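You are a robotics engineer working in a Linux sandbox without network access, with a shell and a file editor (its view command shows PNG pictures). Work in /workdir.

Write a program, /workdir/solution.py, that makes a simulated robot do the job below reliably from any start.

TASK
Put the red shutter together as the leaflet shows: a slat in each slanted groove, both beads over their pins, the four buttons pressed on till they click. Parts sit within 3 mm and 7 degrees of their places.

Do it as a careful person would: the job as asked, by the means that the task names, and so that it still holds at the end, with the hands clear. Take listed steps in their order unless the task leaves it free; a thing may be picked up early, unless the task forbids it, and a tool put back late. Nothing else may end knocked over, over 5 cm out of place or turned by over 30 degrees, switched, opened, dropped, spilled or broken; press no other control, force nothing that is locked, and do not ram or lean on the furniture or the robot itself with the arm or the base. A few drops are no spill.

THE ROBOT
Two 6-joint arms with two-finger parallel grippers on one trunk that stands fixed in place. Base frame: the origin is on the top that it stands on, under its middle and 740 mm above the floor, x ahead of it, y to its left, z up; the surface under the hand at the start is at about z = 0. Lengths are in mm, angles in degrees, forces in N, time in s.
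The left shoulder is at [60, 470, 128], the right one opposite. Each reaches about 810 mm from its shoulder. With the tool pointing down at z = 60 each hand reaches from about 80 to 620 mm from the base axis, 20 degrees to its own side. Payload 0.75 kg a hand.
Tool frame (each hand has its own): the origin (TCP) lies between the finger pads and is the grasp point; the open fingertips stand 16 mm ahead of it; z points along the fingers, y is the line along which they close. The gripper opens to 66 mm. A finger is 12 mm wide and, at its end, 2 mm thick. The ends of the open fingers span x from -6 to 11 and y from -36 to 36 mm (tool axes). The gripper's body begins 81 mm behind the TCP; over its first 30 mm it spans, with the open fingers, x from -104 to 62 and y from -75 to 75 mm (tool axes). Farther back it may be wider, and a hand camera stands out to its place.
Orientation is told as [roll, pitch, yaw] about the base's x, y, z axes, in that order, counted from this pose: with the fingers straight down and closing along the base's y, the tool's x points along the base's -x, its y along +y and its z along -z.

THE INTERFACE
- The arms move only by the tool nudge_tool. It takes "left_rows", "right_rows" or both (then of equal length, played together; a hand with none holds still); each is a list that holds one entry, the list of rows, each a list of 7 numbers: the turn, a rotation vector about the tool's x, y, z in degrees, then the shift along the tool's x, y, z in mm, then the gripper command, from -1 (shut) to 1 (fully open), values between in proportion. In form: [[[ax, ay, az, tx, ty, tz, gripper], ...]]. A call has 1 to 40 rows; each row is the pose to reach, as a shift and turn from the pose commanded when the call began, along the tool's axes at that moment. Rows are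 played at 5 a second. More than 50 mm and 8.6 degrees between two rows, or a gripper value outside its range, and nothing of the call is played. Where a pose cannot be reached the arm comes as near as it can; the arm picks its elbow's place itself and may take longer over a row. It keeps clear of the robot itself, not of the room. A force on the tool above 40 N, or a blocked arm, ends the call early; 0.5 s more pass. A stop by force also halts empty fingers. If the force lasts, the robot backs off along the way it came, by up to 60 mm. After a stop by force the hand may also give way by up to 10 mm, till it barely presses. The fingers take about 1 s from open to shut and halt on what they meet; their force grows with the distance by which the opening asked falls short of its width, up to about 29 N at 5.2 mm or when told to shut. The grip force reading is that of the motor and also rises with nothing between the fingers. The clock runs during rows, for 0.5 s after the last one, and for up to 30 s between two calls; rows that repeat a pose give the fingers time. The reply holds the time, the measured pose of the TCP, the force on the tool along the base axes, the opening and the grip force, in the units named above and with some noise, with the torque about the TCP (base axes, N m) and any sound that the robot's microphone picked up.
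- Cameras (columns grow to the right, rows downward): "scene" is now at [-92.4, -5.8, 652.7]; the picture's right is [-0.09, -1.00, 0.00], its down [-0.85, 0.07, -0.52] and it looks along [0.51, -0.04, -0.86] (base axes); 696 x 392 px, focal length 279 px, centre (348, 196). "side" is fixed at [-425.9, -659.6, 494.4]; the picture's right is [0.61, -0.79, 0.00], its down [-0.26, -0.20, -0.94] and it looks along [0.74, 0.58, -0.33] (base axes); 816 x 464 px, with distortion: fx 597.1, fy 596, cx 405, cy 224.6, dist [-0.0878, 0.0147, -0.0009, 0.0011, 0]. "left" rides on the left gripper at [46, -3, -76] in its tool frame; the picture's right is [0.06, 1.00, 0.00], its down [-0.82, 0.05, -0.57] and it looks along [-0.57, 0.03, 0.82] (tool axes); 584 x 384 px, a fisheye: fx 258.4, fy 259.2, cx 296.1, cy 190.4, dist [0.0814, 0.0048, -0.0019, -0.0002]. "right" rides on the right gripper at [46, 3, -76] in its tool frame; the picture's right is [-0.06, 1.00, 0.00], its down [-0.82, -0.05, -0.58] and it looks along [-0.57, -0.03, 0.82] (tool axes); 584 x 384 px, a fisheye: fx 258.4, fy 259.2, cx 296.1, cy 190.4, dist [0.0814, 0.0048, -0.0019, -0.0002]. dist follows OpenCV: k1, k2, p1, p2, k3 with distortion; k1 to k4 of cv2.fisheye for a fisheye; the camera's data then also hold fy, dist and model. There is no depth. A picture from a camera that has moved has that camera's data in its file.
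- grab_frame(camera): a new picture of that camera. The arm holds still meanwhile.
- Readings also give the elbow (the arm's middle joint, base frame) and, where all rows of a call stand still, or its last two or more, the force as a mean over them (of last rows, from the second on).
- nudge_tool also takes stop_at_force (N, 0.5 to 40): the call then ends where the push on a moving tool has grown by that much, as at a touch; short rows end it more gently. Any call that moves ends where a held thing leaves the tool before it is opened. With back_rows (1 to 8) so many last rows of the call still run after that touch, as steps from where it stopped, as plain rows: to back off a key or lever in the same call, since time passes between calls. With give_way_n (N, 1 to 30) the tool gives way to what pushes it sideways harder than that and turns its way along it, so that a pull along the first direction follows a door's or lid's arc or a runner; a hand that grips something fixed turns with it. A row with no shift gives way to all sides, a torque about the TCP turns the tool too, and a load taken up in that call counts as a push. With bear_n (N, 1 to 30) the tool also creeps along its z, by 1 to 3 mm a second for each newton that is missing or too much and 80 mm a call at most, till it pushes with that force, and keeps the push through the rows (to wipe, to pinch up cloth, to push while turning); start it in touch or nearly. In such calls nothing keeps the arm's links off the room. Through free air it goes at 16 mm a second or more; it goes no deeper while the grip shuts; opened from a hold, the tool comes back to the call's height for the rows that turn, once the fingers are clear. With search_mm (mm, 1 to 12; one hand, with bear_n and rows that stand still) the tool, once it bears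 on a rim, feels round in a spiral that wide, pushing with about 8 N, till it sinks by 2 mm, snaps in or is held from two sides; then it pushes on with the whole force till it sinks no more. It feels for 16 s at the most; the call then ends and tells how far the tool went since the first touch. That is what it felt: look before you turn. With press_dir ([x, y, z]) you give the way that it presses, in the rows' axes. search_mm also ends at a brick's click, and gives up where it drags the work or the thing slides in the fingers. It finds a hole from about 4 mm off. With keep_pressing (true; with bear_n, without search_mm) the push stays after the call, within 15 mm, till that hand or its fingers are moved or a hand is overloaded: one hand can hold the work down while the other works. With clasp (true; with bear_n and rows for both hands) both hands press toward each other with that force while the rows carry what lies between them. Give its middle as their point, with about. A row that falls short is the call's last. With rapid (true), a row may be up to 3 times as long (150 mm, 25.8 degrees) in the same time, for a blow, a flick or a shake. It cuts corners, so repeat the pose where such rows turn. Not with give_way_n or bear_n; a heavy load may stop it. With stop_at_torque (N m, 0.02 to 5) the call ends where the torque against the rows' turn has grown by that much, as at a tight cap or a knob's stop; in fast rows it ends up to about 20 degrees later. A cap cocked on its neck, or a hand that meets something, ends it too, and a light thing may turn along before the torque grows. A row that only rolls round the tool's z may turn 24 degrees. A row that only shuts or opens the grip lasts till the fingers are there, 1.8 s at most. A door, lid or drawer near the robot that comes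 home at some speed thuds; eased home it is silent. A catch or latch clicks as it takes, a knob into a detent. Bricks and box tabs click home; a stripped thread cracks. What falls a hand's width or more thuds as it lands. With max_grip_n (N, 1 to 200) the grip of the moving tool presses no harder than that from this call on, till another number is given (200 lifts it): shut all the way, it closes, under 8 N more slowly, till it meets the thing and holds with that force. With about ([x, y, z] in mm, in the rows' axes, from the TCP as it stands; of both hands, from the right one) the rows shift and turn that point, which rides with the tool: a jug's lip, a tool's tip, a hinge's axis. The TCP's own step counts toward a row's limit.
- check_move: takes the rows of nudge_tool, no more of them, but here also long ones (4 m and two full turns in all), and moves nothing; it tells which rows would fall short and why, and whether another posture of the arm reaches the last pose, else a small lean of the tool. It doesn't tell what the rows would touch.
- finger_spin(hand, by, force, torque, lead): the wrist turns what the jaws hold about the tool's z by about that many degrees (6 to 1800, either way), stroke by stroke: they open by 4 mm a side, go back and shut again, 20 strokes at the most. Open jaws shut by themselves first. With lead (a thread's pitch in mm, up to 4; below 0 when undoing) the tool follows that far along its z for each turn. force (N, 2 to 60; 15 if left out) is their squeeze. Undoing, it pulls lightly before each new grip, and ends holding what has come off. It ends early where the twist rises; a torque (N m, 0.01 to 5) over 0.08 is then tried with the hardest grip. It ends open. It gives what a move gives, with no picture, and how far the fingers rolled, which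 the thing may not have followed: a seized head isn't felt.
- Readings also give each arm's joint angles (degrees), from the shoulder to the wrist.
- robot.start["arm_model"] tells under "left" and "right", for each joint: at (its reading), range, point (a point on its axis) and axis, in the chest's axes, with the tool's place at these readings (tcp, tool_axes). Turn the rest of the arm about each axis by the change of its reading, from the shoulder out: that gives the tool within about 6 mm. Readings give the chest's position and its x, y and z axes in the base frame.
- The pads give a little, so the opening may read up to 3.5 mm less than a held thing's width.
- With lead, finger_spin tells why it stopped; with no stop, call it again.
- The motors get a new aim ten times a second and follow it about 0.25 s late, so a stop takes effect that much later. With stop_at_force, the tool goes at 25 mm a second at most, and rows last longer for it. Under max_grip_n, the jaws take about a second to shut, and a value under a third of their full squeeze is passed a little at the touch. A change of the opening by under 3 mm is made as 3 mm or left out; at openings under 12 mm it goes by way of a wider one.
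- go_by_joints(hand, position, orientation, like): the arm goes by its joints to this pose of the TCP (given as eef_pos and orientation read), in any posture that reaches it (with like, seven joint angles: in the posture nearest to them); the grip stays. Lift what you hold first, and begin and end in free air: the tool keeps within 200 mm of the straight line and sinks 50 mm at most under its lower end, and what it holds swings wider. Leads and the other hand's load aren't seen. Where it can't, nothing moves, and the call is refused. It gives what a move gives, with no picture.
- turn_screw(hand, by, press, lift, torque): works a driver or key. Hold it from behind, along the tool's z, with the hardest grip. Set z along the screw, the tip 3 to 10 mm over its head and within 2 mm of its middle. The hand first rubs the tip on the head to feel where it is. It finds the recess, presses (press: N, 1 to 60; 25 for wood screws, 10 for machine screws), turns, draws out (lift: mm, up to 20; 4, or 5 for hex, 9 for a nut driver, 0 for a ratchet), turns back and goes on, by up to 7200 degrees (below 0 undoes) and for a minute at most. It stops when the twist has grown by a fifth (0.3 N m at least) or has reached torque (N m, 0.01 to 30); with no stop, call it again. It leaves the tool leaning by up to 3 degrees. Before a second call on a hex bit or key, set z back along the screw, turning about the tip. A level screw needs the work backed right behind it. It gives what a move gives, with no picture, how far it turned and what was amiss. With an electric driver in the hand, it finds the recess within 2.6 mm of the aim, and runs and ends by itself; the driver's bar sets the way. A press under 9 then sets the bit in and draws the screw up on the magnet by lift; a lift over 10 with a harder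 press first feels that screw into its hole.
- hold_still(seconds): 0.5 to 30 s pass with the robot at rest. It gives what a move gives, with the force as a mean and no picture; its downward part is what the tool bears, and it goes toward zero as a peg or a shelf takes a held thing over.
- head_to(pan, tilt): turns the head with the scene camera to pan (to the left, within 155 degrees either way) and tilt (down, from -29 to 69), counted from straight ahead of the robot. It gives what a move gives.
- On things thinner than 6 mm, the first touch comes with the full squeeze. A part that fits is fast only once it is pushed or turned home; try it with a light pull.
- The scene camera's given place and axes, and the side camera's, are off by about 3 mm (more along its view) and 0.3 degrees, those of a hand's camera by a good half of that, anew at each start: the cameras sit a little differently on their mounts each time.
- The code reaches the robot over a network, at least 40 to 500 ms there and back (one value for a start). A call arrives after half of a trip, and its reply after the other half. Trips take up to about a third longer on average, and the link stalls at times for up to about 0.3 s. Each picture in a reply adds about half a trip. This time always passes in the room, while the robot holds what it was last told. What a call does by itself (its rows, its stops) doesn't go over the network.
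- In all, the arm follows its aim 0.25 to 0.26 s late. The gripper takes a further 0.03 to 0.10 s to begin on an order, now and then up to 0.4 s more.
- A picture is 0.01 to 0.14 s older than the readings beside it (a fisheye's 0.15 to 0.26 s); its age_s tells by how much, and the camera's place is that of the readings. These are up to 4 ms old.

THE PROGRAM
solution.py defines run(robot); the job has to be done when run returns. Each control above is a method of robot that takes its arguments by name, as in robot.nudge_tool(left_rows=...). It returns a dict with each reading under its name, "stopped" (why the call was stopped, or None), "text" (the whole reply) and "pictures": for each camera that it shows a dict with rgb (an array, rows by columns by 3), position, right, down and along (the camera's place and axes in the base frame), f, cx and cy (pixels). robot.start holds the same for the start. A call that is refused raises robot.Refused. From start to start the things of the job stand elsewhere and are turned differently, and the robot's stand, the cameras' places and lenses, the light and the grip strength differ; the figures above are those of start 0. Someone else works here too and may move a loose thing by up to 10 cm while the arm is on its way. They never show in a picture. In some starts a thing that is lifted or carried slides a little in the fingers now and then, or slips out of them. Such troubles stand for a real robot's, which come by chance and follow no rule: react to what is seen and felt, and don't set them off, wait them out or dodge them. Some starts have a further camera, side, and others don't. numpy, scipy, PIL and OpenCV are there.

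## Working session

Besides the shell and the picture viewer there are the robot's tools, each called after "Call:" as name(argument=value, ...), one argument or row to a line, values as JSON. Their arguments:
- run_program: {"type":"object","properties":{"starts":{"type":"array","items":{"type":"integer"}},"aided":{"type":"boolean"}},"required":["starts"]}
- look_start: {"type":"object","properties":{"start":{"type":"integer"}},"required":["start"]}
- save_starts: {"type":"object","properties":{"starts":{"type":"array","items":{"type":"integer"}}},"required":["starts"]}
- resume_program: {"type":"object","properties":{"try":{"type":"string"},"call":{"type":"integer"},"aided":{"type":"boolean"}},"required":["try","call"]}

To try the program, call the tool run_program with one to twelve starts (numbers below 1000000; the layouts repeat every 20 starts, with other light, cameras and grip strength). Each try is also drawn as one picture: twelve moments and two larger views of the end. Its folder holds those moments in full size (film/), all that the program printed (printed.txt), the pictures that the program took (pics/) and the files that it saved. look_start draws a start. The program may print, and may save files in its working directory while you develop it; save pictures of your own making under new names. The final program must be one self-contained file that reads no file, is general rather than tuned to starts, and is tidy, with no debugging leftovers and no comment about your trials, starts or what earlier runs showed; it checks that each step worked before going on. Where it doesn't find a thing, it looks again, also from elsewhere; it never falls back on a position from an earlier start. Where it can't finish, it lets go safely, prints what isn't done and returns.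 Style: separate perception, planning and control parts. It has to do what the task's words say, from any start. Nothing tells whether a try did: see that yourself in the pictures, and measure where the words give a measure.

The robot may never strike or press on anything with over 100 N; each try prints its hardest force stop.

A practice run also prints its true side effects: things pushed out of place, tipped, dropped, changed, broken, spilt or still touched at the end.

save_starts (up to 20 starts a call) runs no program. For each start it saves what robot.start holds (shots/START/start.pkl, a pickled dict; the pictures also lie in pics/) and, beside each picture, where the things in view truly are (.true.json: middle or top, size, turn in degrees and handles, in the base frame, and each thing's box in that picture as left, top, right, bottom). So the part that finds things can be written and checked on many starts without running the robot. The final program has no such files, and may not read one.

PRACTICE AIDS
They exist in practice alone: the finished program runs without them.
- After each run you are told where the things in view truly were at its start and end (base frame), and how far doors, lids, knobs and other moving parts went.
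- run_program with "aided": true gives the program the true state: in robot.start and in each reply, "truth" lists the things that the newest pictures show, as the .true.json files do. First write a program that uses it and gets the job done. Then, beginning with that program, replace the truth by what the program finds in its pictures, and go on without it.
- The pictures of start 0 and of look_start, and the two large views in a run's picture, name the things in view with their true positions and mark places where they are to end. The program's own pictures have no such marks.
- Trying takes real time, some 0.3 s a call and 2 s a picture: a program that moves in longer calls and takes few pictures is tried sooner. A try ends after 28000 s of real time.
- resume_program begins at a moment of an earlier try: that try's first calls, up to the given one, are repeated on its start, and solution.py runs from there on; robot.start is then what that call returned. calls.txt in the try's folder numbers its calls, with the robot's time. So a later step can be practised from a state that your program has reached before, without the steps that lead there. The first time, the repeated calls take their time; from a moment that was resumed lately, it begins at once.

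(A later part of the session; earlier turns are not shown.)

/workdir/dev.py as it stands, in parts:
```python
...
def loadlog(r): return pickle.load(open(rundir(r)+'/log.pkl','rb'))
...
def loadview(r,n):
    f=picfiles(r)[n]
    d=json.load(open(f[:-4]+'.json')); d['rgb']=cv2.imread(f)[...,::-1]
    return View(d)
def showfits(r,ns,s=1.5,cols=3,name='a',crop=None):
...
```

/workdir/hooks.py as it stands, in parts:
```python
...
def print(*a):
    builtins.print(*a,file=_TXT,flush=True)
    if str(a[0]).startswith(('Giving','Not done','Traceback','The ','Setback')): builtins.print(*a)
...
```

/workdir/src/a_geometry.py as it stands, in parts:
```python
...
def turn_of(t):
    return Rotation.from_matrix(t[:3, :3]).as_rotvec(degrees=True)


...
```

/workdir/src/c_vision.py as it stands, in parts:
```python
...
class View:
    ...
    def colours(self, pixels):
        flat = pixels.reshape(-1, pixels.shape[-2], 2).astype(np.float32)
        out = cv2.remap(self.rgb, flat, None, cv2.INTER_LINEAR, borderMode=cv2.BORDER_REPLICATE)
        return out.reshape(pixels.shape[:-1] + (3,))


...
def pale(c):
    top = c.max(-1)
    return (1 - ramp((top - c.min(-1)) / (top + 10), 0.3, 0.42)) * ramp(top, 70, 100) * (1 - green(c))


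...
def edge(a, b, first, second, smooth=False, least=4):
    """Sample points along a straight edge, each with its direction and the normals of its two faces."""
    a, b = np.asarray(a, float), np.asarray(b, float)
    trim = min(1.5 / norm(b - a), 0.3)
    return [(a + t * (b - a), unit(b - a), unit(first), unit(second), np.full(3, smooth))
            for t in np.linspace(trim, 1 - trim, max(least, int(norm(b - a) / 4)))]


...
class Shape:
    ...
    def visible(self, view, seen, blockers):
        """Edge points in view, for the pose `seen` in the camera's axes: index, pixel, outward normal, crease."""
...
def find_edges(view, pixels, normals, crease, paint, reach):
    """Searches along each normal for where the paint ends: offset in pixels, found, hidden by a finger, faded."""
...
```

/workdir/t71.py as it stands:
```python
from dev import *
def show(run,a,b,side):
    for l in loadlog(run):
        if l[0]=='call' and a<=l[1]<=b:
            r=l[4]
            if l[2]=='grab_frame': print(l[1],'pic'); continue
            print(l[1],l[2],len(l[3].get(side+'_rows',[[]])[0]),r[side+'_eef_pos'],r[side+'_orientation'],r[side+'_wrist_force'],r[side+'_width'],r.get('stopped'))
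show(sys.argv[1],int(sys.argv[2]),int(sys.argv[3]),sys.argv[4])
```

```bash
cd /workdir; grep -n "" runs/055_start132/log.txt | tail -n +60 | cut -c1-200 | head -130
```

```text
60:   p52 stage [ 0.6  0.2 30.7 -0.3  0.1 -0. ] F [-5.1, -6.0, 1.0] d [-0.  -0.   0.  -0.   0.   0.1] 78/0.91 
61:   p53 stage [ 0.5  0.1 17.8 -0.2  0.  -0.1] F [-5.0, -6.1, 0.2] d [ 0. -0.  0. -0. -0.  0.] 77/0.94 
62:   last [ 0.5  0.1 17.8 -0.2  0.  -0.1] F [-5.0, -6.1, 0.2]
63:   p54 seated -0.6 346/0.94 66/0.88 
64:c204 p54 TAKE slat [287. 273.  23.] -> [ 0. 90. 32.] left 0 t=439
65:c212 p55  PASS
66:   p56 offered [ 0.8  0.2 -0.1 -0.   0.   0. ] 99/0.98/0.99
67:   p57 held d [-1.9 -0.1 -0.8  0.  -0.1 -0.1] 85/0.97/0.98 
68:   stand d -0.5 calls 2 F [-5.6, -6.6, 4.4]
69:   p58 held d [ 0.   0.1  0.2 -0.   0.2 -0.1] 80/0.92/0.94 
70:   above [-0.1  0.7 47.2  0.1  0.1 -0.1] right
71:   p59 stage [ 0.5 -0.1 31.6  0.   0.1 -0.1] F [-4.2, -6.7, 0.5] d [-0.1 -0.1  0.  -0.   0.   0.1] 82/0.93 
72:   p60 stage [ 0.2 -0.  18.7 -0.1  0.1 -0.1] F [-4.8, -6.2, 0.5] d [-0. -0.  0. -0.  0.  0.] 78/0.95 
73:   last [ 0.2 -0.  18.7 -0.1  0.1 -0.1] F [-4.8, -6.2, 0.5]
74:   p61 seated -1.0 308/0.95 65/0.93 
75:c235 p61 TAKE slat [293. 234.  21.] -> [  0. 122.  32.] left 0 t=515
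76:c242 p62  PASS
77:  [243] nudge_tool stopped in row 8 (left hand): the force on the tool passed its limit at 48 N (the readings are from after the stop); the commanded pose is now the mea 
78:Setback: an arm was stopped on its way.
79:c243 p62  PASS
80:   p63 offered [  2.8   0.  -21.9   0.8   2.   -0. ] 60/0.56/0.61 67/0.80/0.00 70/0.79/0.89
81:   p64 held d [ 1.4  0.1 -1.4  0.  -0.1  0.2] 47/0.68/0.78 54/0.74/0.83 
82:   stand d 0.0 calls 4 F [-10.0, -8.9, 2.5]
83:   p65 held d [-0.   0.1 -1.   0.2 -0.7  0.3] 45/0.67/0.71 45/0.67/0.72 57/0.76/0.81 
84:   above [-0.6  0.9 47.1  0.2  0.1  0.1] right
85:   p66 stage [-1.1 -1.  29.1 -0.1  0.5  0.4] F [-6.3, -7.7, 0.2] d [ 0.1  0.1  0.1 -0.   0.2 -0. ] 46/0.69/0.76 46/0.69/0.76 49/0.70/0.75 
86:   p67 stage [-1.7 -0.5 17.5 -0.3  0.4  0.2] F [-5.5, -6.6, 1.4] d [-0.  -0.2 -0.3  0.3  0.1 -0.1] 47/0.71/0.78 47/0.69/0.76 51/0.72/0.75 
87:   last [-1.7 -0.5 17.5 -0.3  0.4  0.2] F [-5.5, -6.6, 1.4]
88:   p68 seated None 263/0.86 30/0.39/0.00 29/0.40/0.00 25/0.32/0.00 31/0.42/0.00 
89:   p69 seated None 320/0.89 33/0.39/0.00 42/0.50/0.00 28/0.48/0.00 51/0.64/0.00 
90:   p70 seated None 244/0.86 33/0.47/0.00 31/0.42/0.00 33/0.40/0.00 35/0.41/0.00 
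91:Setback: a slat is not in its seat.
92:c282 p71 look slat flat slat [392.  45.   0.] lacking 2
93:c286 p73 look slat [-145. -554.   24.] lacking 2
94:c289 p74 look slat [ 20. 589.  24.] lacking 2
95:c292 p75 look slat [-150. -353.   24.] lacking 2
96:c295 p76 look slat [172. 506.  24.] lacking 2
97:c297 p77 look slat [-44. 578.  24.] lacking 2
98:c299 p78 look slat [-108.  578.   24.] lacking 2
99:c302 p79 look slat [ -71. -569.   24.] lacking 2
100:c305 p80 look slat [-147.  374.   24.] lacking 2
101:c308 p81 look flat slat [-43. 552.  24.] lacking 2
102:c310 p82 look flat slat [  2. 557.  46.] lacking 2
103:c312 p83 look flat slat [399.  38.   4.] lacking 2
104:c315 p84 look flat slat [ -47. -552.   24.] lacking 2
105:c318 p85 look flat slat [367.  35.  46.] lacking 1
106:c321 p86 look flat slat [   4. -557.   46.] lacking 1
107:c324 p87 look flat slat [411. 183.  46.] lacking 1
108:c326 p88 look flat slat [206. 576.  46.] lacking 1
109:c328 p89 look flat slat [190. 538.   4.] lacking 1
110:c328 p89 TAKE flat slat [428. 190.  20.] -> [  0. 122.  32.] left 0 t=1176
111:c334 p90  PASS
112:   p91 offered [ 0.8 -2.6  0.9  0.  -0.2 -0.7] 91/0.93
113:   p92 held d [-0.7 -0.1  1.  -0.   0.1 -0.1] 69/0.86 78/0.92/0.94 
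114:   stand d 0.7 calls 2 F [-5.4, -7.9, 5.9]
115:   p93 held d [-0.2  0.1 -0.3  0.  -0.4 -0. ] 82/0.95/0.98 
116:   above [ 0.  -0.7 46.2  0.   0.   0.1] right
117:   p94 stage [-0.8 -0.2 30.9  0.4  0.7  0. ] F [-4.8, -8.5, 2.6] d [ 0.2  0.   0.5 -0.   0.7 -0.1] 67/0.92 
118:   p95 stage [-0.5 -0.2 20.4  0.5 -1.   0.1] F [-6.1, -9.4, 3.7] d [-0.1 -0.1 -1.  -0.2 -1.1  0.1] 59/0.84 65/0.93 63/0.93 
119:   last [-0.5 -0.2 20.4  0.5 -1.   0.1] F [-6.1, -9.4, 3.7]
120:   p96 seated 22.4 257/0.83 53/0.80/0.00 60/0.99 [-0.9 -0.3 19.9  0.4 -1.8 -0. ]
121:   p97 seated 22.3 329/0.87 57/0.81/0.00 62/1.00 [-1.1 -0.2 20.6  0.4 -1.2 -0. ]
122:   p98 seated 22.1 240/0.81 52/0.77/0.00 62/1.00 [-0.9 -0.3 19.5  0.4 -1.9  0. ]
123:c366 p98 TAKE slat [391.  35.  49.] -> [  0. 122.  32.] right 0 t=1284
124:Setback: a slat had lodged askew.
125:   p99 held d [-0.1  0.  -1.3 -0.  -0.2 -0.1] 86/0.97/0.98 
126:   stand d 0.4 calls 2 F [0.6, 0.2, 7.3]
127:   p100 held d [ 0.  -0.1  0.   0.   0.   0.1] 78/0.93/0.95 
128:   above [-0.1 -0.4 45.4  0.   0.2  0. ] right
129:   p101 stage [-0.   0.1 31.3 -0.1  0.2  0.1] F [-3.2, -6.3, 1.8] d [-0.  -0.1  0.1 -0.   0.1  0. ] 69/0.92 
130:   p102 stage [ 0.  -0.1 20.5  0.1 -1.2 -0.1] F [-6.2, -9.5, 2.7] d [-0.1  0.  -0.9 -0.  -1.5  0. ] 56/0.83 63/0.94 
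131:   last [ 0.  -0.1 20.5  0.1 -1.2 -0.1] F [-6.2, -9.5, 2.7]
132:   p103 seated 22.5 257/0.81 54/0.73/0.00 63/1.00 [-0.8 -0.2 19.9  0.4 -1.9  0. ]
133:   p104 seated 22.5 323/0.86 58/0.80/0.00 64/0.98 [ 0.  -0.9 16.8 -1.4 -4.1 -0.1]
134:   p105 seated 22.3 247/0.82 53/0.73/0.00 58/0.96 [-0.1 -1.  17.2 -1.4 -3.7 -0. ]
135:c396 p105 TAKE slat [391.  36.  47.] -> [  0. 122.  32.] right 0 t=1336
136:Setback: a slat had lodged askew.
137:   p106 held d [ 0.4  0.  -0.8 -0.  -0.1 -0. ] 79/0.90/0.91 
138:   stand d -4.4 calls 3 F [-5.5, -8.6, 4.9]
139:   p107 held d [-1.2  0.1  0.3  0.1 -0.1 -0.2] 69/0.83/0.92 81/0.93/0.95 54/0.73/0.85 
140:   above [-0.4  0.  46.9  0.1  0.  -0. ] right
141:   p108 stage [ 1.1  0.8 29.3  0.6  8.3 -0.8] F [-5.1, -7.5, 2.9] d [ 1.2 -0.3  4.  -0.   8.5  0.4] 35/0.56/0.70 60/0.85 60/0.90 
142:   MISS
143:Setback: a slat missed its seat.
144:c414 p108  PASS
145:   p109 offered [ 1.3  0.4  0.2 -0.  -0.1 -0.6] 102/1.00
146:c422 p109  PASS
147:   p110 offered [-1.3 -1.4  0.9  0.   0.  -0.2] 96/0.96/0.97
148:   p111 held d [ 1.5 -0.  -1.6  0.  -0.2 -0. ] 82/0.94/0.95 
149:   stand d 0.5 calls 2 F [-6.5, -8.1, 4.2]
150:   p112 held d [ 0.   0.1  0.1  0.   0.2 -0. ] 79/0.92/0.94 
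151:   above [-0.3  1.3 48.   0.2 -0.   0.1] right
152:   p113 stage [-0.2 -0.2 30.1  0.2  0.3  0.1] F [-5.5, -7.3, 0.6] d [ 0.  -0.1  0.1 -0.   0.1  0.1] 66/0.92 
153:   p114 stage [ 0.4  0.1 19.9  0.4 -1.8 -0.2] F [-6.5, -10.8, 2.8] d [-0.1  0.  -0.9 -0.5 -1.9  0.1] 63/0.94/0.96 
154:   last [ 0.4  0.1 19.9  0.4 -1.8 -0.2] F [-6.5, -10.8, 2.8]
155:   p115 seated 22.9 246/0.80 59/0.71/0.00 64/1.00 [-0.7 -0.2 20.5  0.3 -1.7 -0. ]
156:   p116 seated 22.2 324/0.85 60/0.80/0.00 65/0.98 [-0.  -0.9 16.5 -1.5 -4.1 -0.1]
157:   p117 seated 22.6 232/0.80 50/0.75/0.00 58/0.96 [-0.7 -0.3 19.5  0.4 -2.2  0. ]
158:c455 p117 TAKE slat [391.  36.  46.] -> [  0. 122.  32.] right 0 t=1470
159:Setback: a slat had lodged askew.
160:   p118 held d [ 0.4 -0.1 -1.2 -0.  -0.  -0. ] 77/0.90 
161:   stand d -3.8 calls 3 F [-7.4, -9.0, 7.3]
162:   p119 held d [ 0.5  0.1  0.3 -0.   0.4 -0.1] 79/0.93/0.94 
163:   above [ 0.5  0.1 45.9 -0.3  0.2  0.2] right
164:   p120 stage [ 0.8  0.8 31.5  0.2  0.1 -0. ] F [-3.2, -4.3, 1.4] d [-0.  -0.1  0.   0.   0.   0. ] 65/0.90/0.90 65/0.89/0.90 68/0.92/0.93 
165:   p121 stage [ 0.1  0.  20.8  0.2 -1.2 -0.1] F [-6.0, -8.6, 3.3] d [ 0.  -0.2 -1.  -0.2 -1.2  0.2] 58/0.83 62/0.90/0.91 66/0.93 
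166:   last [ 0.1  0.  20.8  0.2 -1.2 -0.1] F [-6.0, -8.6, 3.3]
167:   p122 seated 22.1 243/0.79 55/0.76/0.00 61/0.98 [-0.  -1.  17.2 -1.3 -3.5 -0.1]
168:   p123 seated 22.3 305/0.84 57/0.80/0.00 64/1.00 [-0.8 -0.3 20.6  0.4 -1.2 -0. ]
169:   p124 seated 22.5 235/0.82 50/0.66/0.00 60/0.98 [-0.5 -0.3 19.4  0.4 -2.2  0. ]
170:c485 p124 TAKE slat [391.  36.  47.] -> [  0. 122.  32.] right 0 t=1521
171:Setback: a slat had lodged askew.
172:   p125 held d [ 0.6 -0.  -1.1 -0.  -0.1  0. ] 76/0.90/0.91 
173:   stand d -3.5 calls 3 F [-7.1, -8.5, 5.6]
174:   p126 held d [ 0.4  0.   0.3  0.   0.4 -0.1] 77/0.92/0.95 
175:   above [-0.2  0.3 46.4  0.1  0.1  0.3] right
176:   p127 stage [-0.4 -0.1 30.9 -0.1  0.   0.1] F [-5.5, -7.7, 0.3] d [-0.  -0.1  0.1 -0.   0.   0.2] 67/0.90/0.91 
177:   p128 stage [ 0.3  0.5 19.6 -0.1 -2.2 -0.3] F [-5.9, -11.4, 2.6] d [-0.1 -0.2 -0.2 -0.  -2.2  0.1] 56/0.81 62/0.90/0.91 64/0.92/0.93 
178:   last [ 0.3  0.5 19.6 -0.1 -2.2 -0.3] F [-5.9, -11.4, 2.6]
179:   p129 seated 22.5 261/0.82 55/0.66/0.00 61/0.99 [-0.9 -0.1 20.1  0.2 -1.7 -0. ]
180:   p130 seated 22.0 310/0.85 58/0.80/0.00 65/1.00 [-0.  -0.9 16.7 -1.4 -3.9 -0.1]
181:   p131 seated 22.5 233/0.81 48/0.57/0.00 52/0.88/0.88 52/0.88/0.89 42/0.78 [-0.9 -0.3 19.9  0.4 -1.9 -0. ]
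182:c513 p131 TAKE slat [392.  36.  46.] -> [  0. 122.  32.] right 0 t=1568
183:Setback: a slat had lodged askew.
184:   p132 held d [ 0.7  0.1 -1.4  0.  -0.1 -0.2] 75/0.89/0.91 82/0.94/0.95 
185:   stand d -3.5 calls 3 F [-5.7, -9.6, 4.9]
186:   p133 held d [ 0.5 -0.   0.4  0.   0.5  0.1] 78/0.92 
187:   above [ 0.1 -0.8 47.6 -0.1 -0.   0.1] right
188:   p134 stage [ 0.3  0.2 31.9  0.2  0.1  0.1] F [-5.2, -7.0, 1.2] d [-0.   0.   0.  -0.  -0.  -0.1] 69/0.94/0.95 
189:   p135 stage [ 0.3  0.2 20.9  0.3 -1.3  0. ] F [-7.1, -10.2, 3.7] d [ 0.  -0.  -1.  -0.2 -1.2  0.1] 60/0.89 62/0.91/0.92 62/0.90/0.92 
```

View /workdir/runs/055_start127/film.png

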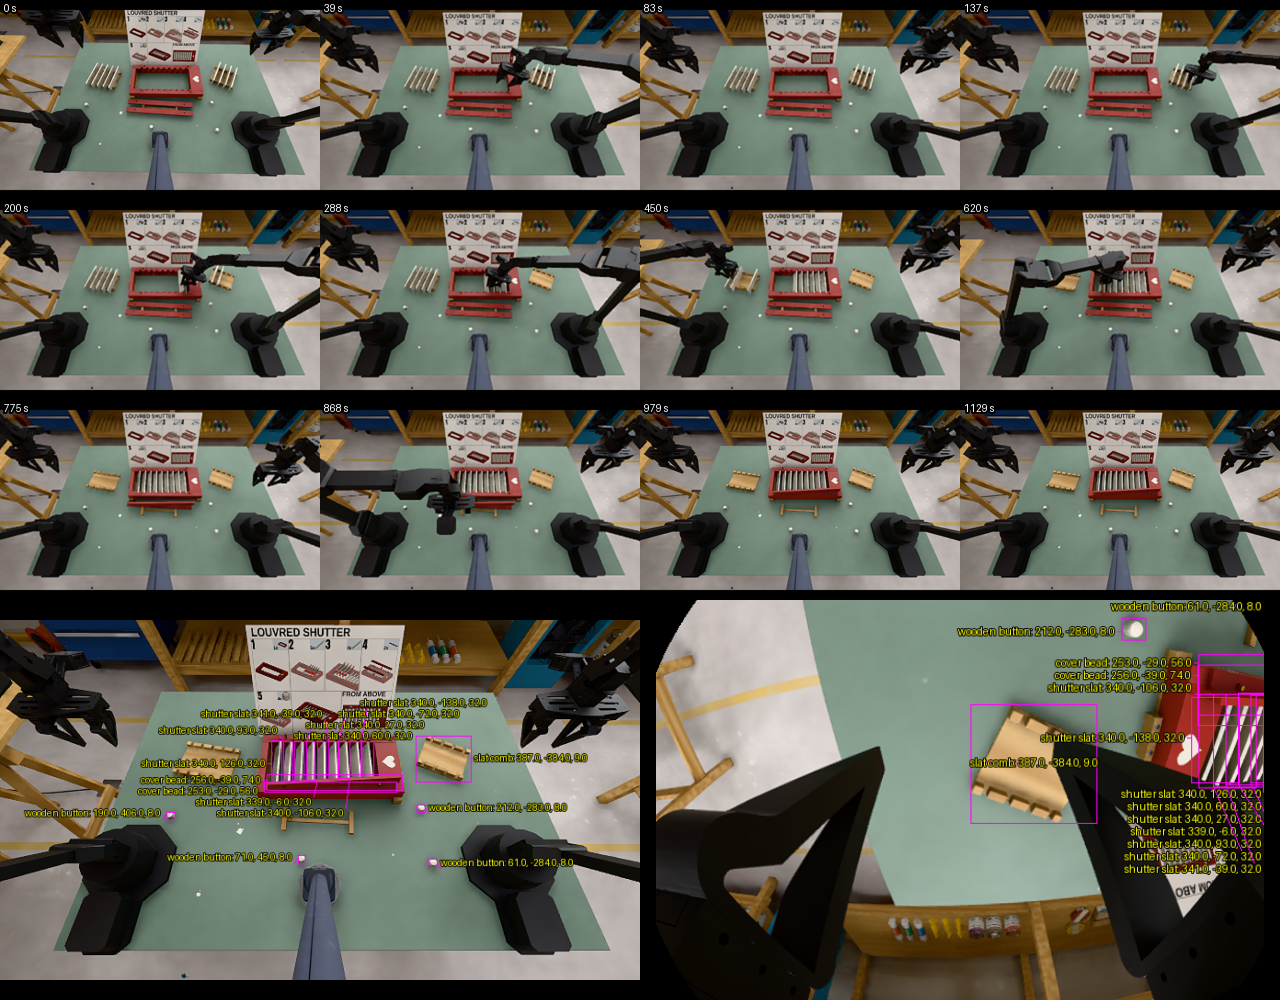

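```bash
cd /workdir; cat cs.py; python3 -c "
from dev import *
showfits('055_start127',[78,79,80,81,82,92,93,104,105,106,110,111],0.75,3)"; python3 t71.py 055_start127 295 306 right
```

```text
# cs.py run a b [cols] [scale]: contact sheet of a run's pictures with file numbers a..b
import sys,glob,os,cv2,numpy as np
run,a,b=sys.argv[1],int(sys.argv[2]),int(sys.argv[3]); cols=int(sys.argv[4]) if len(sys.argv)>4 else 5; s=float(sys.argv[5]) if len(sys.argv)>5 else .55
fs=[f for f in sorted(glob.glob('/workdir/runs/%s/pics/*.png'%run),key=lambda f:int(os.path.basename(f).split('_')[0])) if a<=int(os.path.basename(f).split('_')[0])<=b]
ims=[]
for f in fs:
    im=cv2.resize(cv2.imread(f),(int(584*s),int(384*s)),interpolation=cv2.INTER_AREA); cv2.putText(im,os.path.basename(f)[:-4],(4,16),0,.5,(0,255,255),2); ims.append(im)
while len(ims)%cols: ims.append(0*ims[0])
cv2.imwrite('/workdir/v/a.png',np.vstack([np.hstack(ims[i:i+cols]) for i in range(0,len(ims),cols)]))
print(len(fs))
295 pic
296 nudge_tool 0 [267.8, -468.5, 234.3] [2.2, 0.2, -2.7] [1.3, 0.2, 0.2] 65.5 None
297 nudge_tool 18 [143.0, -90.0, 80.0] [2.3, 0.3, 83.6] [-2.7, -7.4, -0.8] 35.5 None
298 pic
299 nudge_tool 7 [144.8, -91.7, 55.3] [2.0, 0.5, 83.6] [0.2, 1.1, 4.2] 35.5 None
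300 nudge_tool 10 [144.9, -91.3, 30.3] [2.0, 0.8, 83.4] [0.0, 0.3, 3.5] 35.5 None
301 nudge_tool 2 [144.8, -91.3, 30.1] [2.0, 0.9, 83.4] [-0.5, 1.8, 5.1] 25.9 None
302 nudge_tool 9 [144.5, -90.5, 80.1] [2.2, 0.8, 83.4] [-0.8, 0.0, -4.5] 25.9 None
303 nudge_tool 13 [302.7, -100.1, 119.9] [2.4, -0.2, 85.8] [-0.3, 0.0, -0.9] 0.0 stopped in row 9 (right hand): the held thing left the tool; the commanded pose is now the measured one
304 go_by_joints 0 [302.2, -101.1, 119.9] [2.5, 0.0, 85.8] [-2.3, -2.8, -3.1] 0.0 None
305 nudge_tool 18 [276.4, -6.9, 191.8] [0.5, 2.3, -2.1] [-5.7, -13.8, -4.9] 65.5 None
306 pic
```

View /workdir/v/a.png

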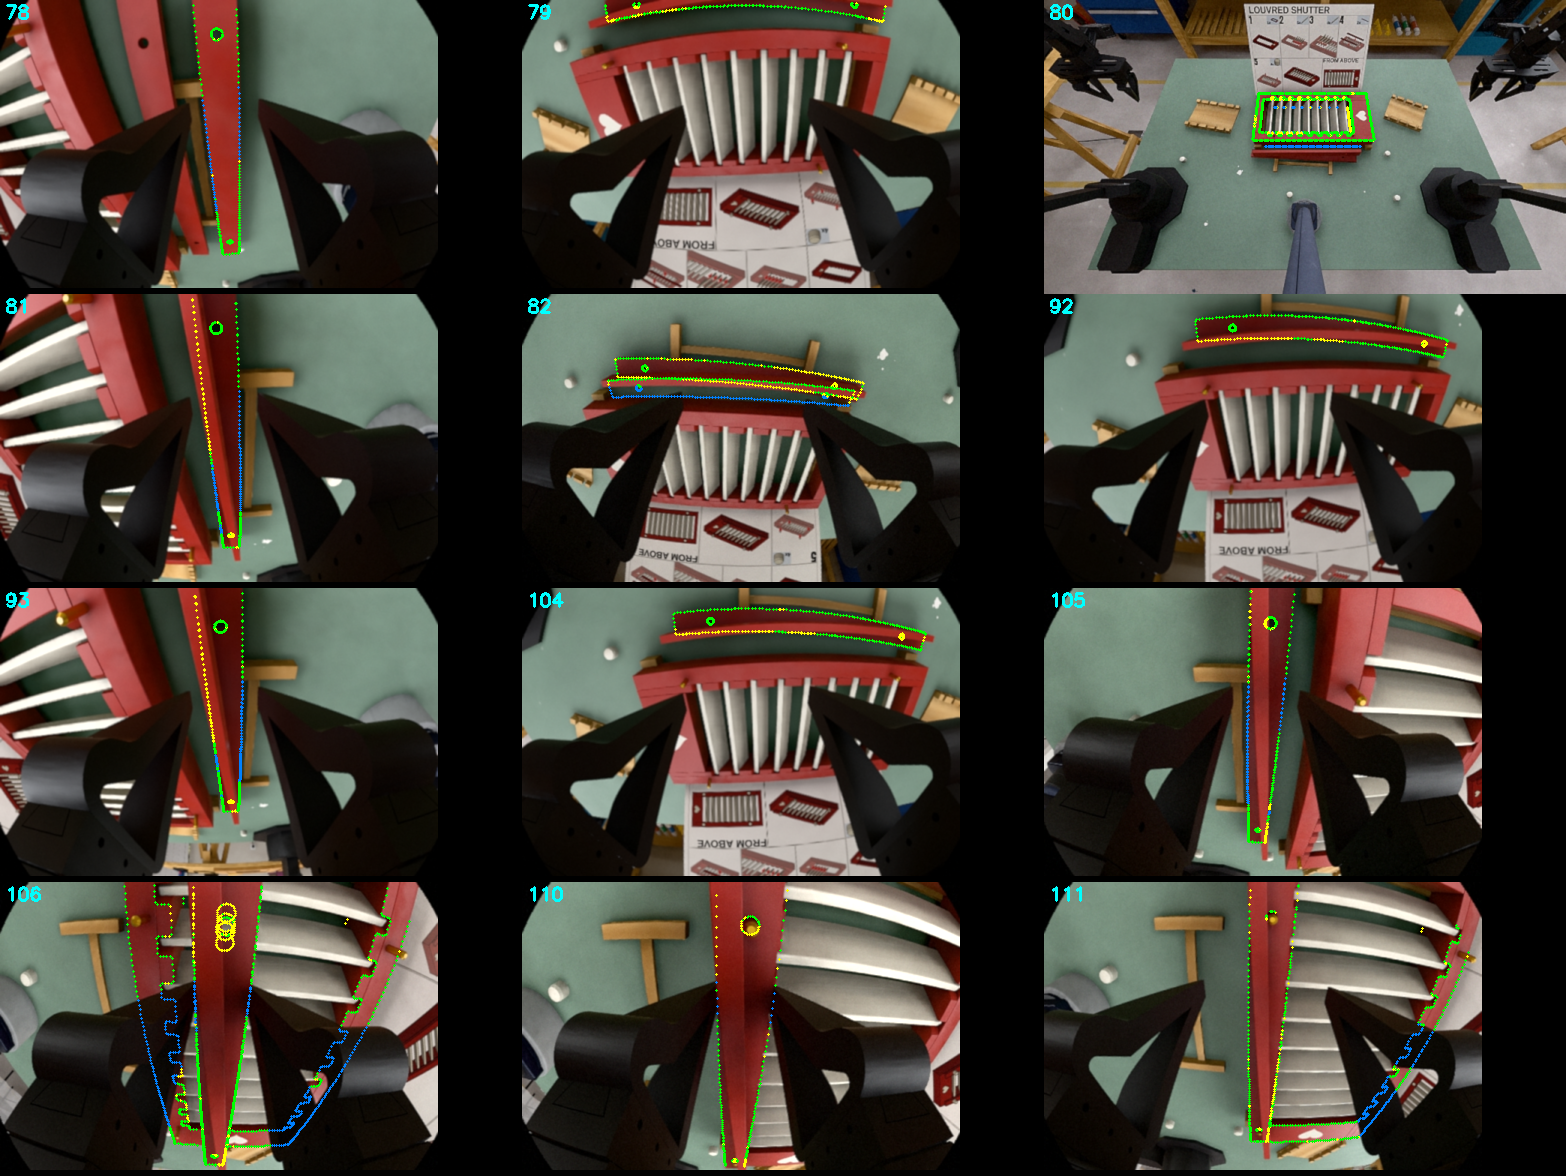

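```bash
cd /workdir; python3 t71.py 055_start132 235 256 left; python3 -c "
from dev import *
showfits('055_start132',[55,62,63,64,65,67,68,69,71],0.85,3)"; grep -n "look slat\|TAKE" runs/055_start132/log.txt | head -14
```

```text
235 pic
236 nudge_tool 0 [274.7, 471.4, 232.8] [2.2, -0.5, -1.6] [-0.3, -0.6, 0.3] 31.8 None
237 nudge_tool 11 [256.3, 244.4, 80.2] [-15.2, -4.2, 6.1] [-0.5, -0.4, 3.2] 19.9 None
238 pic
239 nudge_tool 7 [258.4, 235.4, 57.8] [-15.7, -4.3, 5.9] [-0.9, 0.6, 3.0] 19.9 None
240 nudge_tool 11 [260.9, 229.2, 32.9] [-15.6, -4.2, 6.1] [0.9, -0.2, 3.1] 19.9 None
241 nudge_tool 2 [260.6, 229.4, 31.9] [-15.7, -4.4, 5.8] [0.0, -0.2, 4.9] 6.3 None
242 nudge_tool 9 [256.8, 243.2, 80.2] [-15.3, -4.5, 5.8] [1.2, -2.1, -5.2] 5.9 None
243 nudge_tool 19 [299.8, 187.0, 104.1] [-33.6, -20.3, -4.7] [4.0, -3.8, -0.7] 5.9 stopped in row 8 (left hand): the force on the tool passed its limit at 48 N (the readings are from after the stop); the commanded pose is now the measured one
244 go_by_joints 0 [299.4, 187.5, 103.7] [-33.4, -20.3, -4.9] [1.3, 0.1, -1.2] 5.9 None
245 nudge_tool 15 [353.6, 5.6, 175.9] [-86.7, -61.4, -5.0] [-5.6, 4.4, 1.2] 5.9 None
246 nudge_tool 0 [354.1, 4.8, 176.2] [-86.8, -61.5, -4.9] [-3.2, 2.9, 2.1] 5.9 None
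247 pic
248 nudge_tool 0 [354.1, 4.5, 176.2] [-86.9, -61.6, -4.9] [-2.9, 2.0, 1.0] 5.9 None
249 nudge_tool 0 [354.4, 4.7, 176.1] [-86.9, -61.5, -4.9] [-1.7, 1.4, 0.9] 5.9 None
250 nudge_tool 2 [353.0, 4.9, 175.9] [-86.9, -61.6, -5.2] [-5.0, 3.5, 1.4] 31.8 None
251 nudge_tool 9 [353.5, 55.1, 177.8] [-87.2, -61.8, -5.1] [5.4, -4.3, -4.7] 31.8 None
252 nudge_tool 21 [272.7, 471.7, 232.1] [2.0, -0.4, -1.8] [-4.0, 0.3, -3.2] 31.8 None
253 nudge_tool 0 [273.5, 471.7, 233.2] [2.1, -0.5, -1.8] [-2.4, 0.2, -1.4] 31.8 None
254 pic
255 nudge_tool 0 [273.6, 471.7, 233.5] [2.1, -0.5, -1.8] [-2.3, 0.1, -2.1] 31.8 None
256 nudge_tool 0 [273.7, 471.7, 233.6] [2.1, -0.5, -1.8] [-1.5, 0.0, -0.8] 31.8 None
1:c31 p12 look slat [ 380. -386.   24.] lacking 5
2:c34 p13 look slat [282. 307.  24.] lacking 0
6:c43 p16 TAKE slat [ 380. -386.   23.] -> [   0. -108.   32.] right 0 t=109
15:c68 p22 TAKE slat [ 357. -358.   24.] -> [  0. -76.  32.] right 0 t=155
24:c91 p28 TAKE slat [ 401. -412.   24.] -> [  0. -43.  32.] right 0 t=196
33:c116 p34 TAKE slat [ 422. -439.   24.] -> [  0. -10.  32.] right 0 t=243
42:c137 p40 TAKE slat [282. 307.  24.] -> [ 0. 23. 32.] left 0 t=284
53:c170 p47 TAKE slat [297. 206.  24.] -> [ 0. 56. 32.] left 0 t=363
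64:c204 p54 TAKE slat [287. 273.  23.] -> [ 0. 90. 32.] left 0 t=439
75:c235 p61 TAKE slat [293. 234.  21.] -> [  0. 122.  32.] left 0 t=515
92:c282 p71 look slat flat slat [392.  45.   0.] lacking 2
93:c286 p73 look slat [-145. -554.   24.] lacking 2
94:c289 p74 look slat [ 20. 589.  24.] lacking 2
95:c292 p75 look slat [-150. -353.   24.] lacking 2
```

View /workdir/v/a.png

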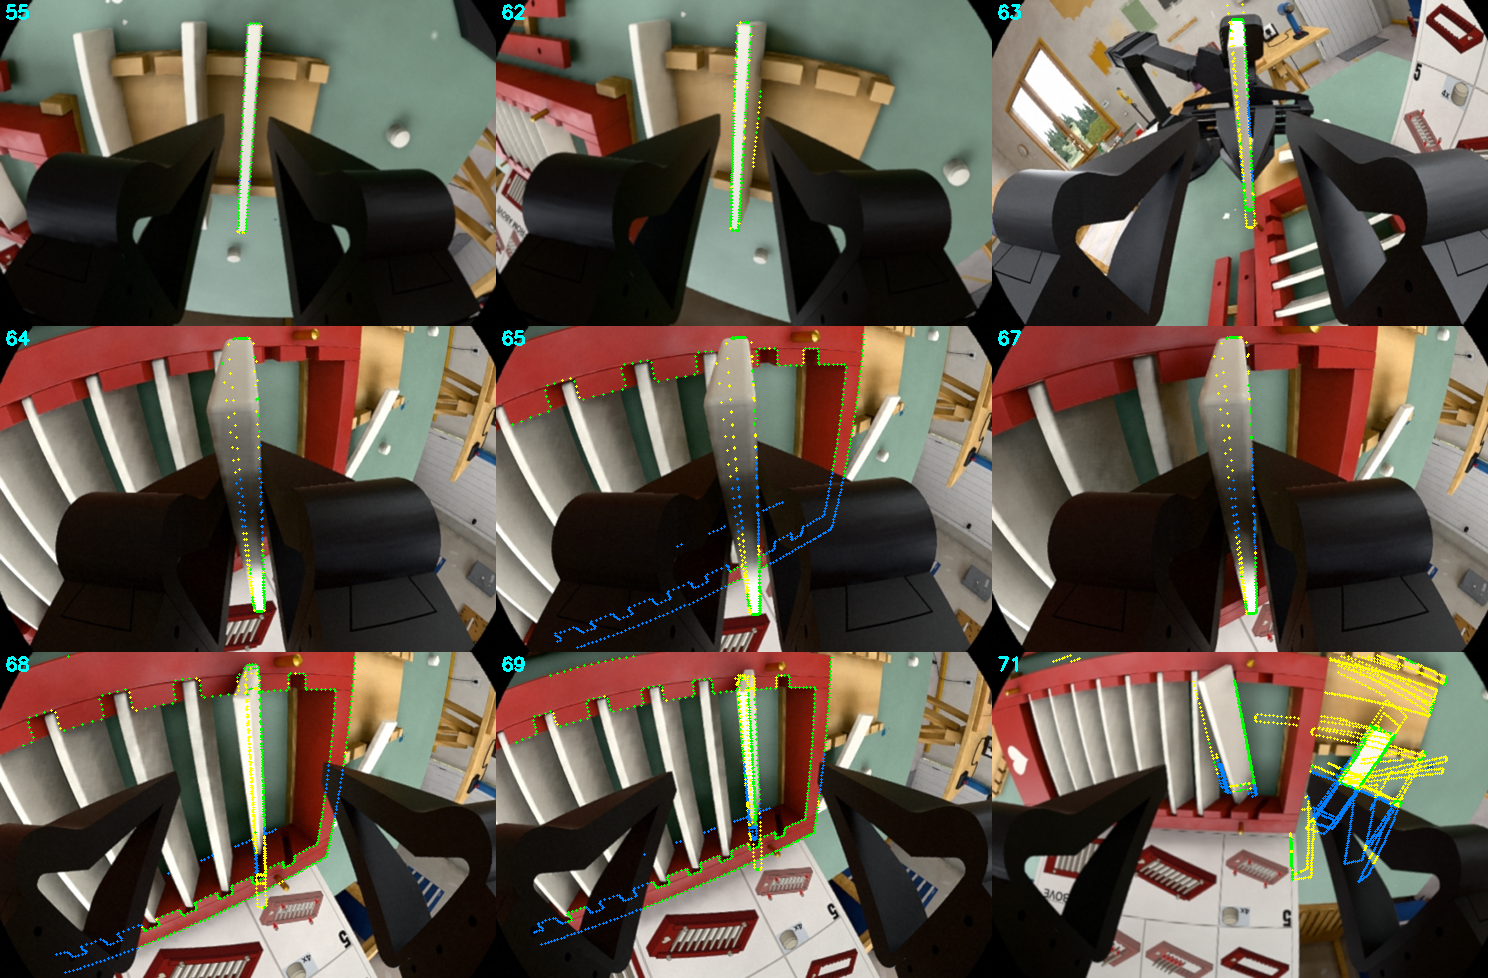

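```bash
cd /workdir; cat > t79.py <<'E'
from dev import *
np.set_printoptions(precision=1,suppress=True,linewidth=220)
r=sys.argv[1]; L=loadlog(r)
for n in map(int,sys.argv[2:]):
    for l in L:
        if l[0]=='fit' and l[1]==n and l[3]!='FRAME_SHAPE':
            P=l[12]@l[9]; G=l[-1]
            print(n,l[3],'guess',G[:3,3],turn_of(G),'spread',list(l[5]),'->',P[:3,3],turn_of(P),l[10],'%.2f'%l[11])
E
python3 t79.py 055_start132 13 41 48 55 62; python3 -c "
from dev import *
showfits('055_start132',[13,62],1.4,2)"
```

```text
13 SLAT_SHAPE guess [290.  239.7  24. ] [0. 0. 9.] spread [12, 5, 0.4, 0.5, 0.2, 2] -> [291.7 239.9  24. ] [0.  0.  8.1] 86 0.77
13 SLAT_SHAPE guess [290.  239.7  24. ] [0. 0. 9.] spread [8, 5, 4, 6, 3, 2] -> [293.3 233.7  20.7] [-16.2  -4.    8.5] 102 1.00
13 SLAT_SHAPE guess [280.9 306.6  24. ] [0. 0. 9.] spread [12, 5, 0.4, 0.5, 0.2, 2] -> [282.3 306.7  24. ] [-0.3 -0.   8.1] 102 0.96
13 SLAT_SHAPE guess [295.4 205.6  24. ] [0. 0. 9.] spread [12, 5, 0.4, 0.5, 0.2, 2] -> [296.5 206.5  24. ] [0.  0.  8.1] 70 0.76
13 SLAT_SHAPE guess [295.4 205.6  24. ] [0. 0. 9.] spread [8, 5, 4, 6, 3, 2] -> [298.  200.7  20.9] [-13.5  -3.4   8.7] 75 0.83
13 SLAT_SHAPE guess [287.8 272.8  24. ] [0. 0. 9.] spread [12, 5, 0.4, 0.5, 0.2, 2] -> [287.  273.3  23.3] [0.4 0.  8.1] 88 0.81
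13 SLAT_SHAPE guess [287.8 272.8  24. ] [0. 0. 9.] spread [8, 5, 4, 6, 3, 2] -> [287.  273.1  22.5] [0.1 0.4 8.1] 85 1.00
13 SLAT_SHAPE guess [282.8 170.2  24. ] [0. 0. 9.] spread [12, 5, 0.4, 0.5, 0.2, 2] -> [301.5 173.1  24. ] [ 0.  -0.   8.1] 54 0.73
13 SLAT_SHAPE guess [282.8 170.2  24. ] [0. 0. 9.] spread [8, 5, 4, 6, 3, 2] -> [302.9 161.6  15.7] [-19.7  -1.4   8. ] 68 0.92
41 SLAT_SHAPE guess [282.3 306.7  24. ] [-0.3 -0.   8.1] spread [12, 5, 0.4, 0.5, 0.2, 2] -> [282.1 306.6  23.9] [-0.3  0.   8.2] 83 0.95
48 SLAT_SHAPE guess [296.5 206.5  24. ] [0.  0.  8.1] spread [12, 5, 0.4, 0.5, 0.2, 2] -> [296.7 205.8  23.9] [0.  0.  8.1] 84 1.00
55 SLAT_SHAPE guess [287.1 273.1  24. ] [0.  0.  8.1] spread [12, 5, 0.4, 0.5, 0.2, 2] -> [287.4 273.   23.9] [-0.  0.  8.] 84 1.00
62 SLAT_SHAPE guess [291.7 238.7  24. ] [0.  0.  8.9] spread [12, 5, 0.4, 0.5, 0.2, 2] -> [291.2 239.8  24. ] [-0.1 -0.   8. ] 89 0.76
62 SLAT_SHAPE guess [293.3 233.7  20.7] [-16.2  -4.    8.5] spread [12, 5, 0.4, 0.5, 0.2, 2] -> [293.2 233.8  20.7] [-16.2  -4.    8.3] 84 0.90
```

View /workdir/v/a.png

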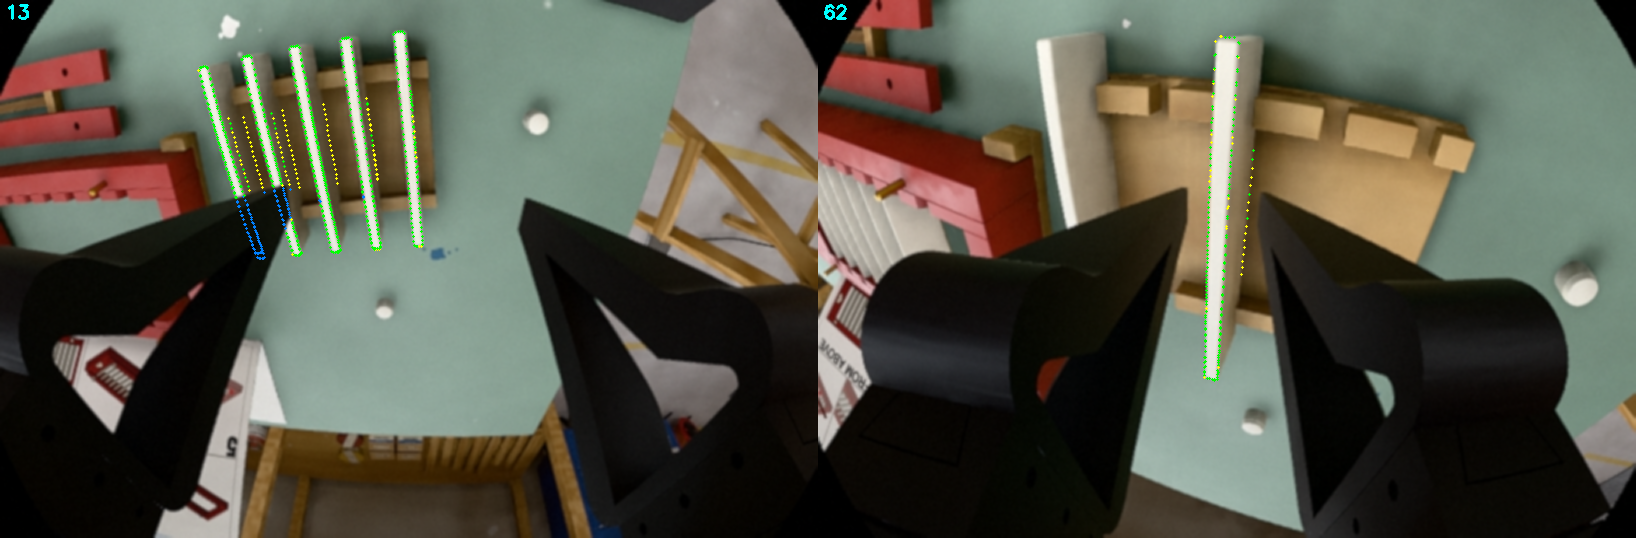

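```bash
cd /workdir; cat > t80.py <<'E'
from dev import *
np.set_printoptions(precision=2,suppress=True,linewidth=220)
def show(r,n,edge_no,k=0):
    l=[l for l in loadlog(r) if l[0]=='fit' and l[1]==n and l[3]!='FRAME_SHAPE'][k]; v=loadview(r,n); sh=globals()[l[3]]
    idx,px,nr,cr=sh.visible(v,l[9],()); off,found,hid,fad=find_edges(v,px,nr,cr,sh.paint,2)
    print(r,n,[(e,int((sh.edge[idx]==e).sum()),int((found&(sh.edge[idx]==e)).sum()),int((hid&~found&(sh.edge[idx]==e)).sum())) for e in np.unique(sh.edge[idx])])
    m=(sh.edge[idx]==edge_no)&~found&~hid
    for p,nn in list(zip(px[m],nr[m]))[::3]:
        c=v.colours((p+nn*np.array([-3,-2,2,3])[:,None])[None])[0]; print('  ',p.round(),c.round().astype(int).tolist(),pale(c))
show('051_start116',81,0); show('051_start116',81,1);show('051_start116',88,1); show('051_start116',88,0); show('055_start132',65,0); show('055_start132',65,1); show('055_start132',62,4); show('055_start132',62,5)
E
python3 t80.py
```

```text
051_start116 81 [(np.int64(0), 39, 23, 16), (np.int64(1), 39, 9, 22), (np.int64(2), 12, 12, 0), (np.int64(4), 12, 12, 0)]
051_start116 81 [(np.int64(0), 39, 23, 16), (np.int64(1), 39, 9, 22), (np.int64(2), 12, 12, 0), (np.int64(4), 12, 12, 0)]
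   [293.  29.] [[100, 87, 79], [82, 64, 56], [39, 8, 1], [39, 7, 1]] [0.99 0.39 0.   0.  ]
   [290.  92.] [[106, 99, 87], [95, 90, 78], [74, 91, 79], [75, 91, 80]] [1.   0.82 0.   0.  ]
   [285. 209.] [[141, 137, 130], [117, 114, 106], [41, 55, 41], [42, 56, 42]] [1. 1. 0. 0.]
051_start116 88 [(np.int64(0), 39, 24, 14), (np.int64(1), 39, 11, 21), (np.int64(2), 12, 12, 0), (np.int64(5), 12, 12, 0)]
   [292.  62.] [[115, 104, 94], [99, 89, 79], [71, 86, 75], [71, 87, 76]] [1.   0.97 0.   0.  ]
   [290. 106.] [[113, 106, 94], [104, 98, 86], [76, 92, 80], [74, 92, 80]] [1. 1. 0. 0.]
   [285. 209.] [[141, 138, 131], [119, 116, 109], [38, 52, 38], [37, 52, 38]] [1. 1. 0. 0.]
051_start116 88 [(np.int64(0), 39, 24, 14), (np.int64(1), 39, 11, 21), (np.int64(2), 12, 12, 0), (np.int64(5), 12, 12, 0)]
   [298. 272.] [[247, 242, 234], [240, 235, 227], [41, 8, 6], [44, 5, 1]] [1. 1. 0. 0.]
055_start132 65 [(np.int64(0), 39, 23, 11), (np.int64(1), 39, 7, 7), (np.int64(2), 12, 12, 0), (np.int64(4), 12, 12, 0)]
   [300.  19.] [[206, 153, 142], [179, 97, 89], [180, 67, 62], [180, 66, 61]] [1. 0. 0. 0.]
   [305. 143.] [[121, 117, 108], [121, 117, 108], [79, 69, 59], [48, 36, 26]] [1.  1.  0.3 0. ]
055_start132 65 [(np.int64(0), 39, 23, 11), (np.int64(1), 39, 7, 7), (np.int64(2), 12, 12, 0), (np.int64(4), 12, 12, 0)]
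   [270.  21.] [[189, 177, 158], [189, 176, 158], [183, 169, 151], [179, 162, 144]] [1. 1. 1. 1.]
   [274.  71.] [[177, 168, 148], [177, 168, 148], [178, 169, 150], [177, 167, 148]] [1. 1. 1. 1.]
   [278. 116.] [[118, 112, 104], [117, 112, 104], [119, 115, 105], [120, 116, 106]] [1. 1. 1. 1.]
   [282. 157.] [[96, 93, 85], [96, 92, 85], [96, 93, 84], [95, 92, 84]] [0.87 0.86 0.87 0.84]
   [290. 252.] [[82, 81, 76], [82, 80, 74], [85, 83, 77], [83, 82, 76]] [0.4  0.39 0.5  0.45]
   [292. 272.] [[107, 106, 100], [106, 104, 99], [106, 104, 99], [105, 104, 98]] [1. 1. 1. 1.]
   [294. 289.] [[199, 198, 189], [198, 197, 188], [192, 192, 182], [190, 190, 181]] [1. 1. 1. 1.]
   [295. 303.] [[251, 249, 239], [250, 248, 238], [239, 236, 225], [222, 218, 207]] [1. 1. 1. 1.]
   [297. 315.] [[254, 253, 253], [255, 254, 253], [237, 234, 225], [214, 208, 200]] [1. 1. 1. 1.]
055_start132 62 [(np.int64(0), 4, 4, 0), (np.int64(1), 4, 3, 0), (np.int64(2), 39, 39, 0), (np.int64(3), 39, 39, 0), (np.int64(4), 17, 5, 0)]
   [310. 120.] [[113, 94, 65], [106, 88, 58], [81, 62, 27], [83, 63, 27]] [0.25 0.05 0.   0.  ]
   [307. 144.] [[116, 96, 66], [112, 92, 62], [78, 59, 28], [80, 60, 29]] [0.21 0.09 0.   0.  ]
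   [304. 172.] [[118, 98, 67], [112, 92, 62], [76, 56, 28], [79, 58, 30]] [0.17 0.08 0.   0.  ]
   [303. 186.] [[123, 101, 70], [122, 100, 69], [81, 62, 33], [84, 65, 36]] [0.2  0.18 0.   0.  ]
055_start132 62 [(np.int64(0), 4, 4, 0), (np.int64(1), 4, 3, 0), (np.int64(2), 39, 39, 0), (np.int64(3), 39, 39, 0), (np.int64(4), 17, 5, 0)]
```

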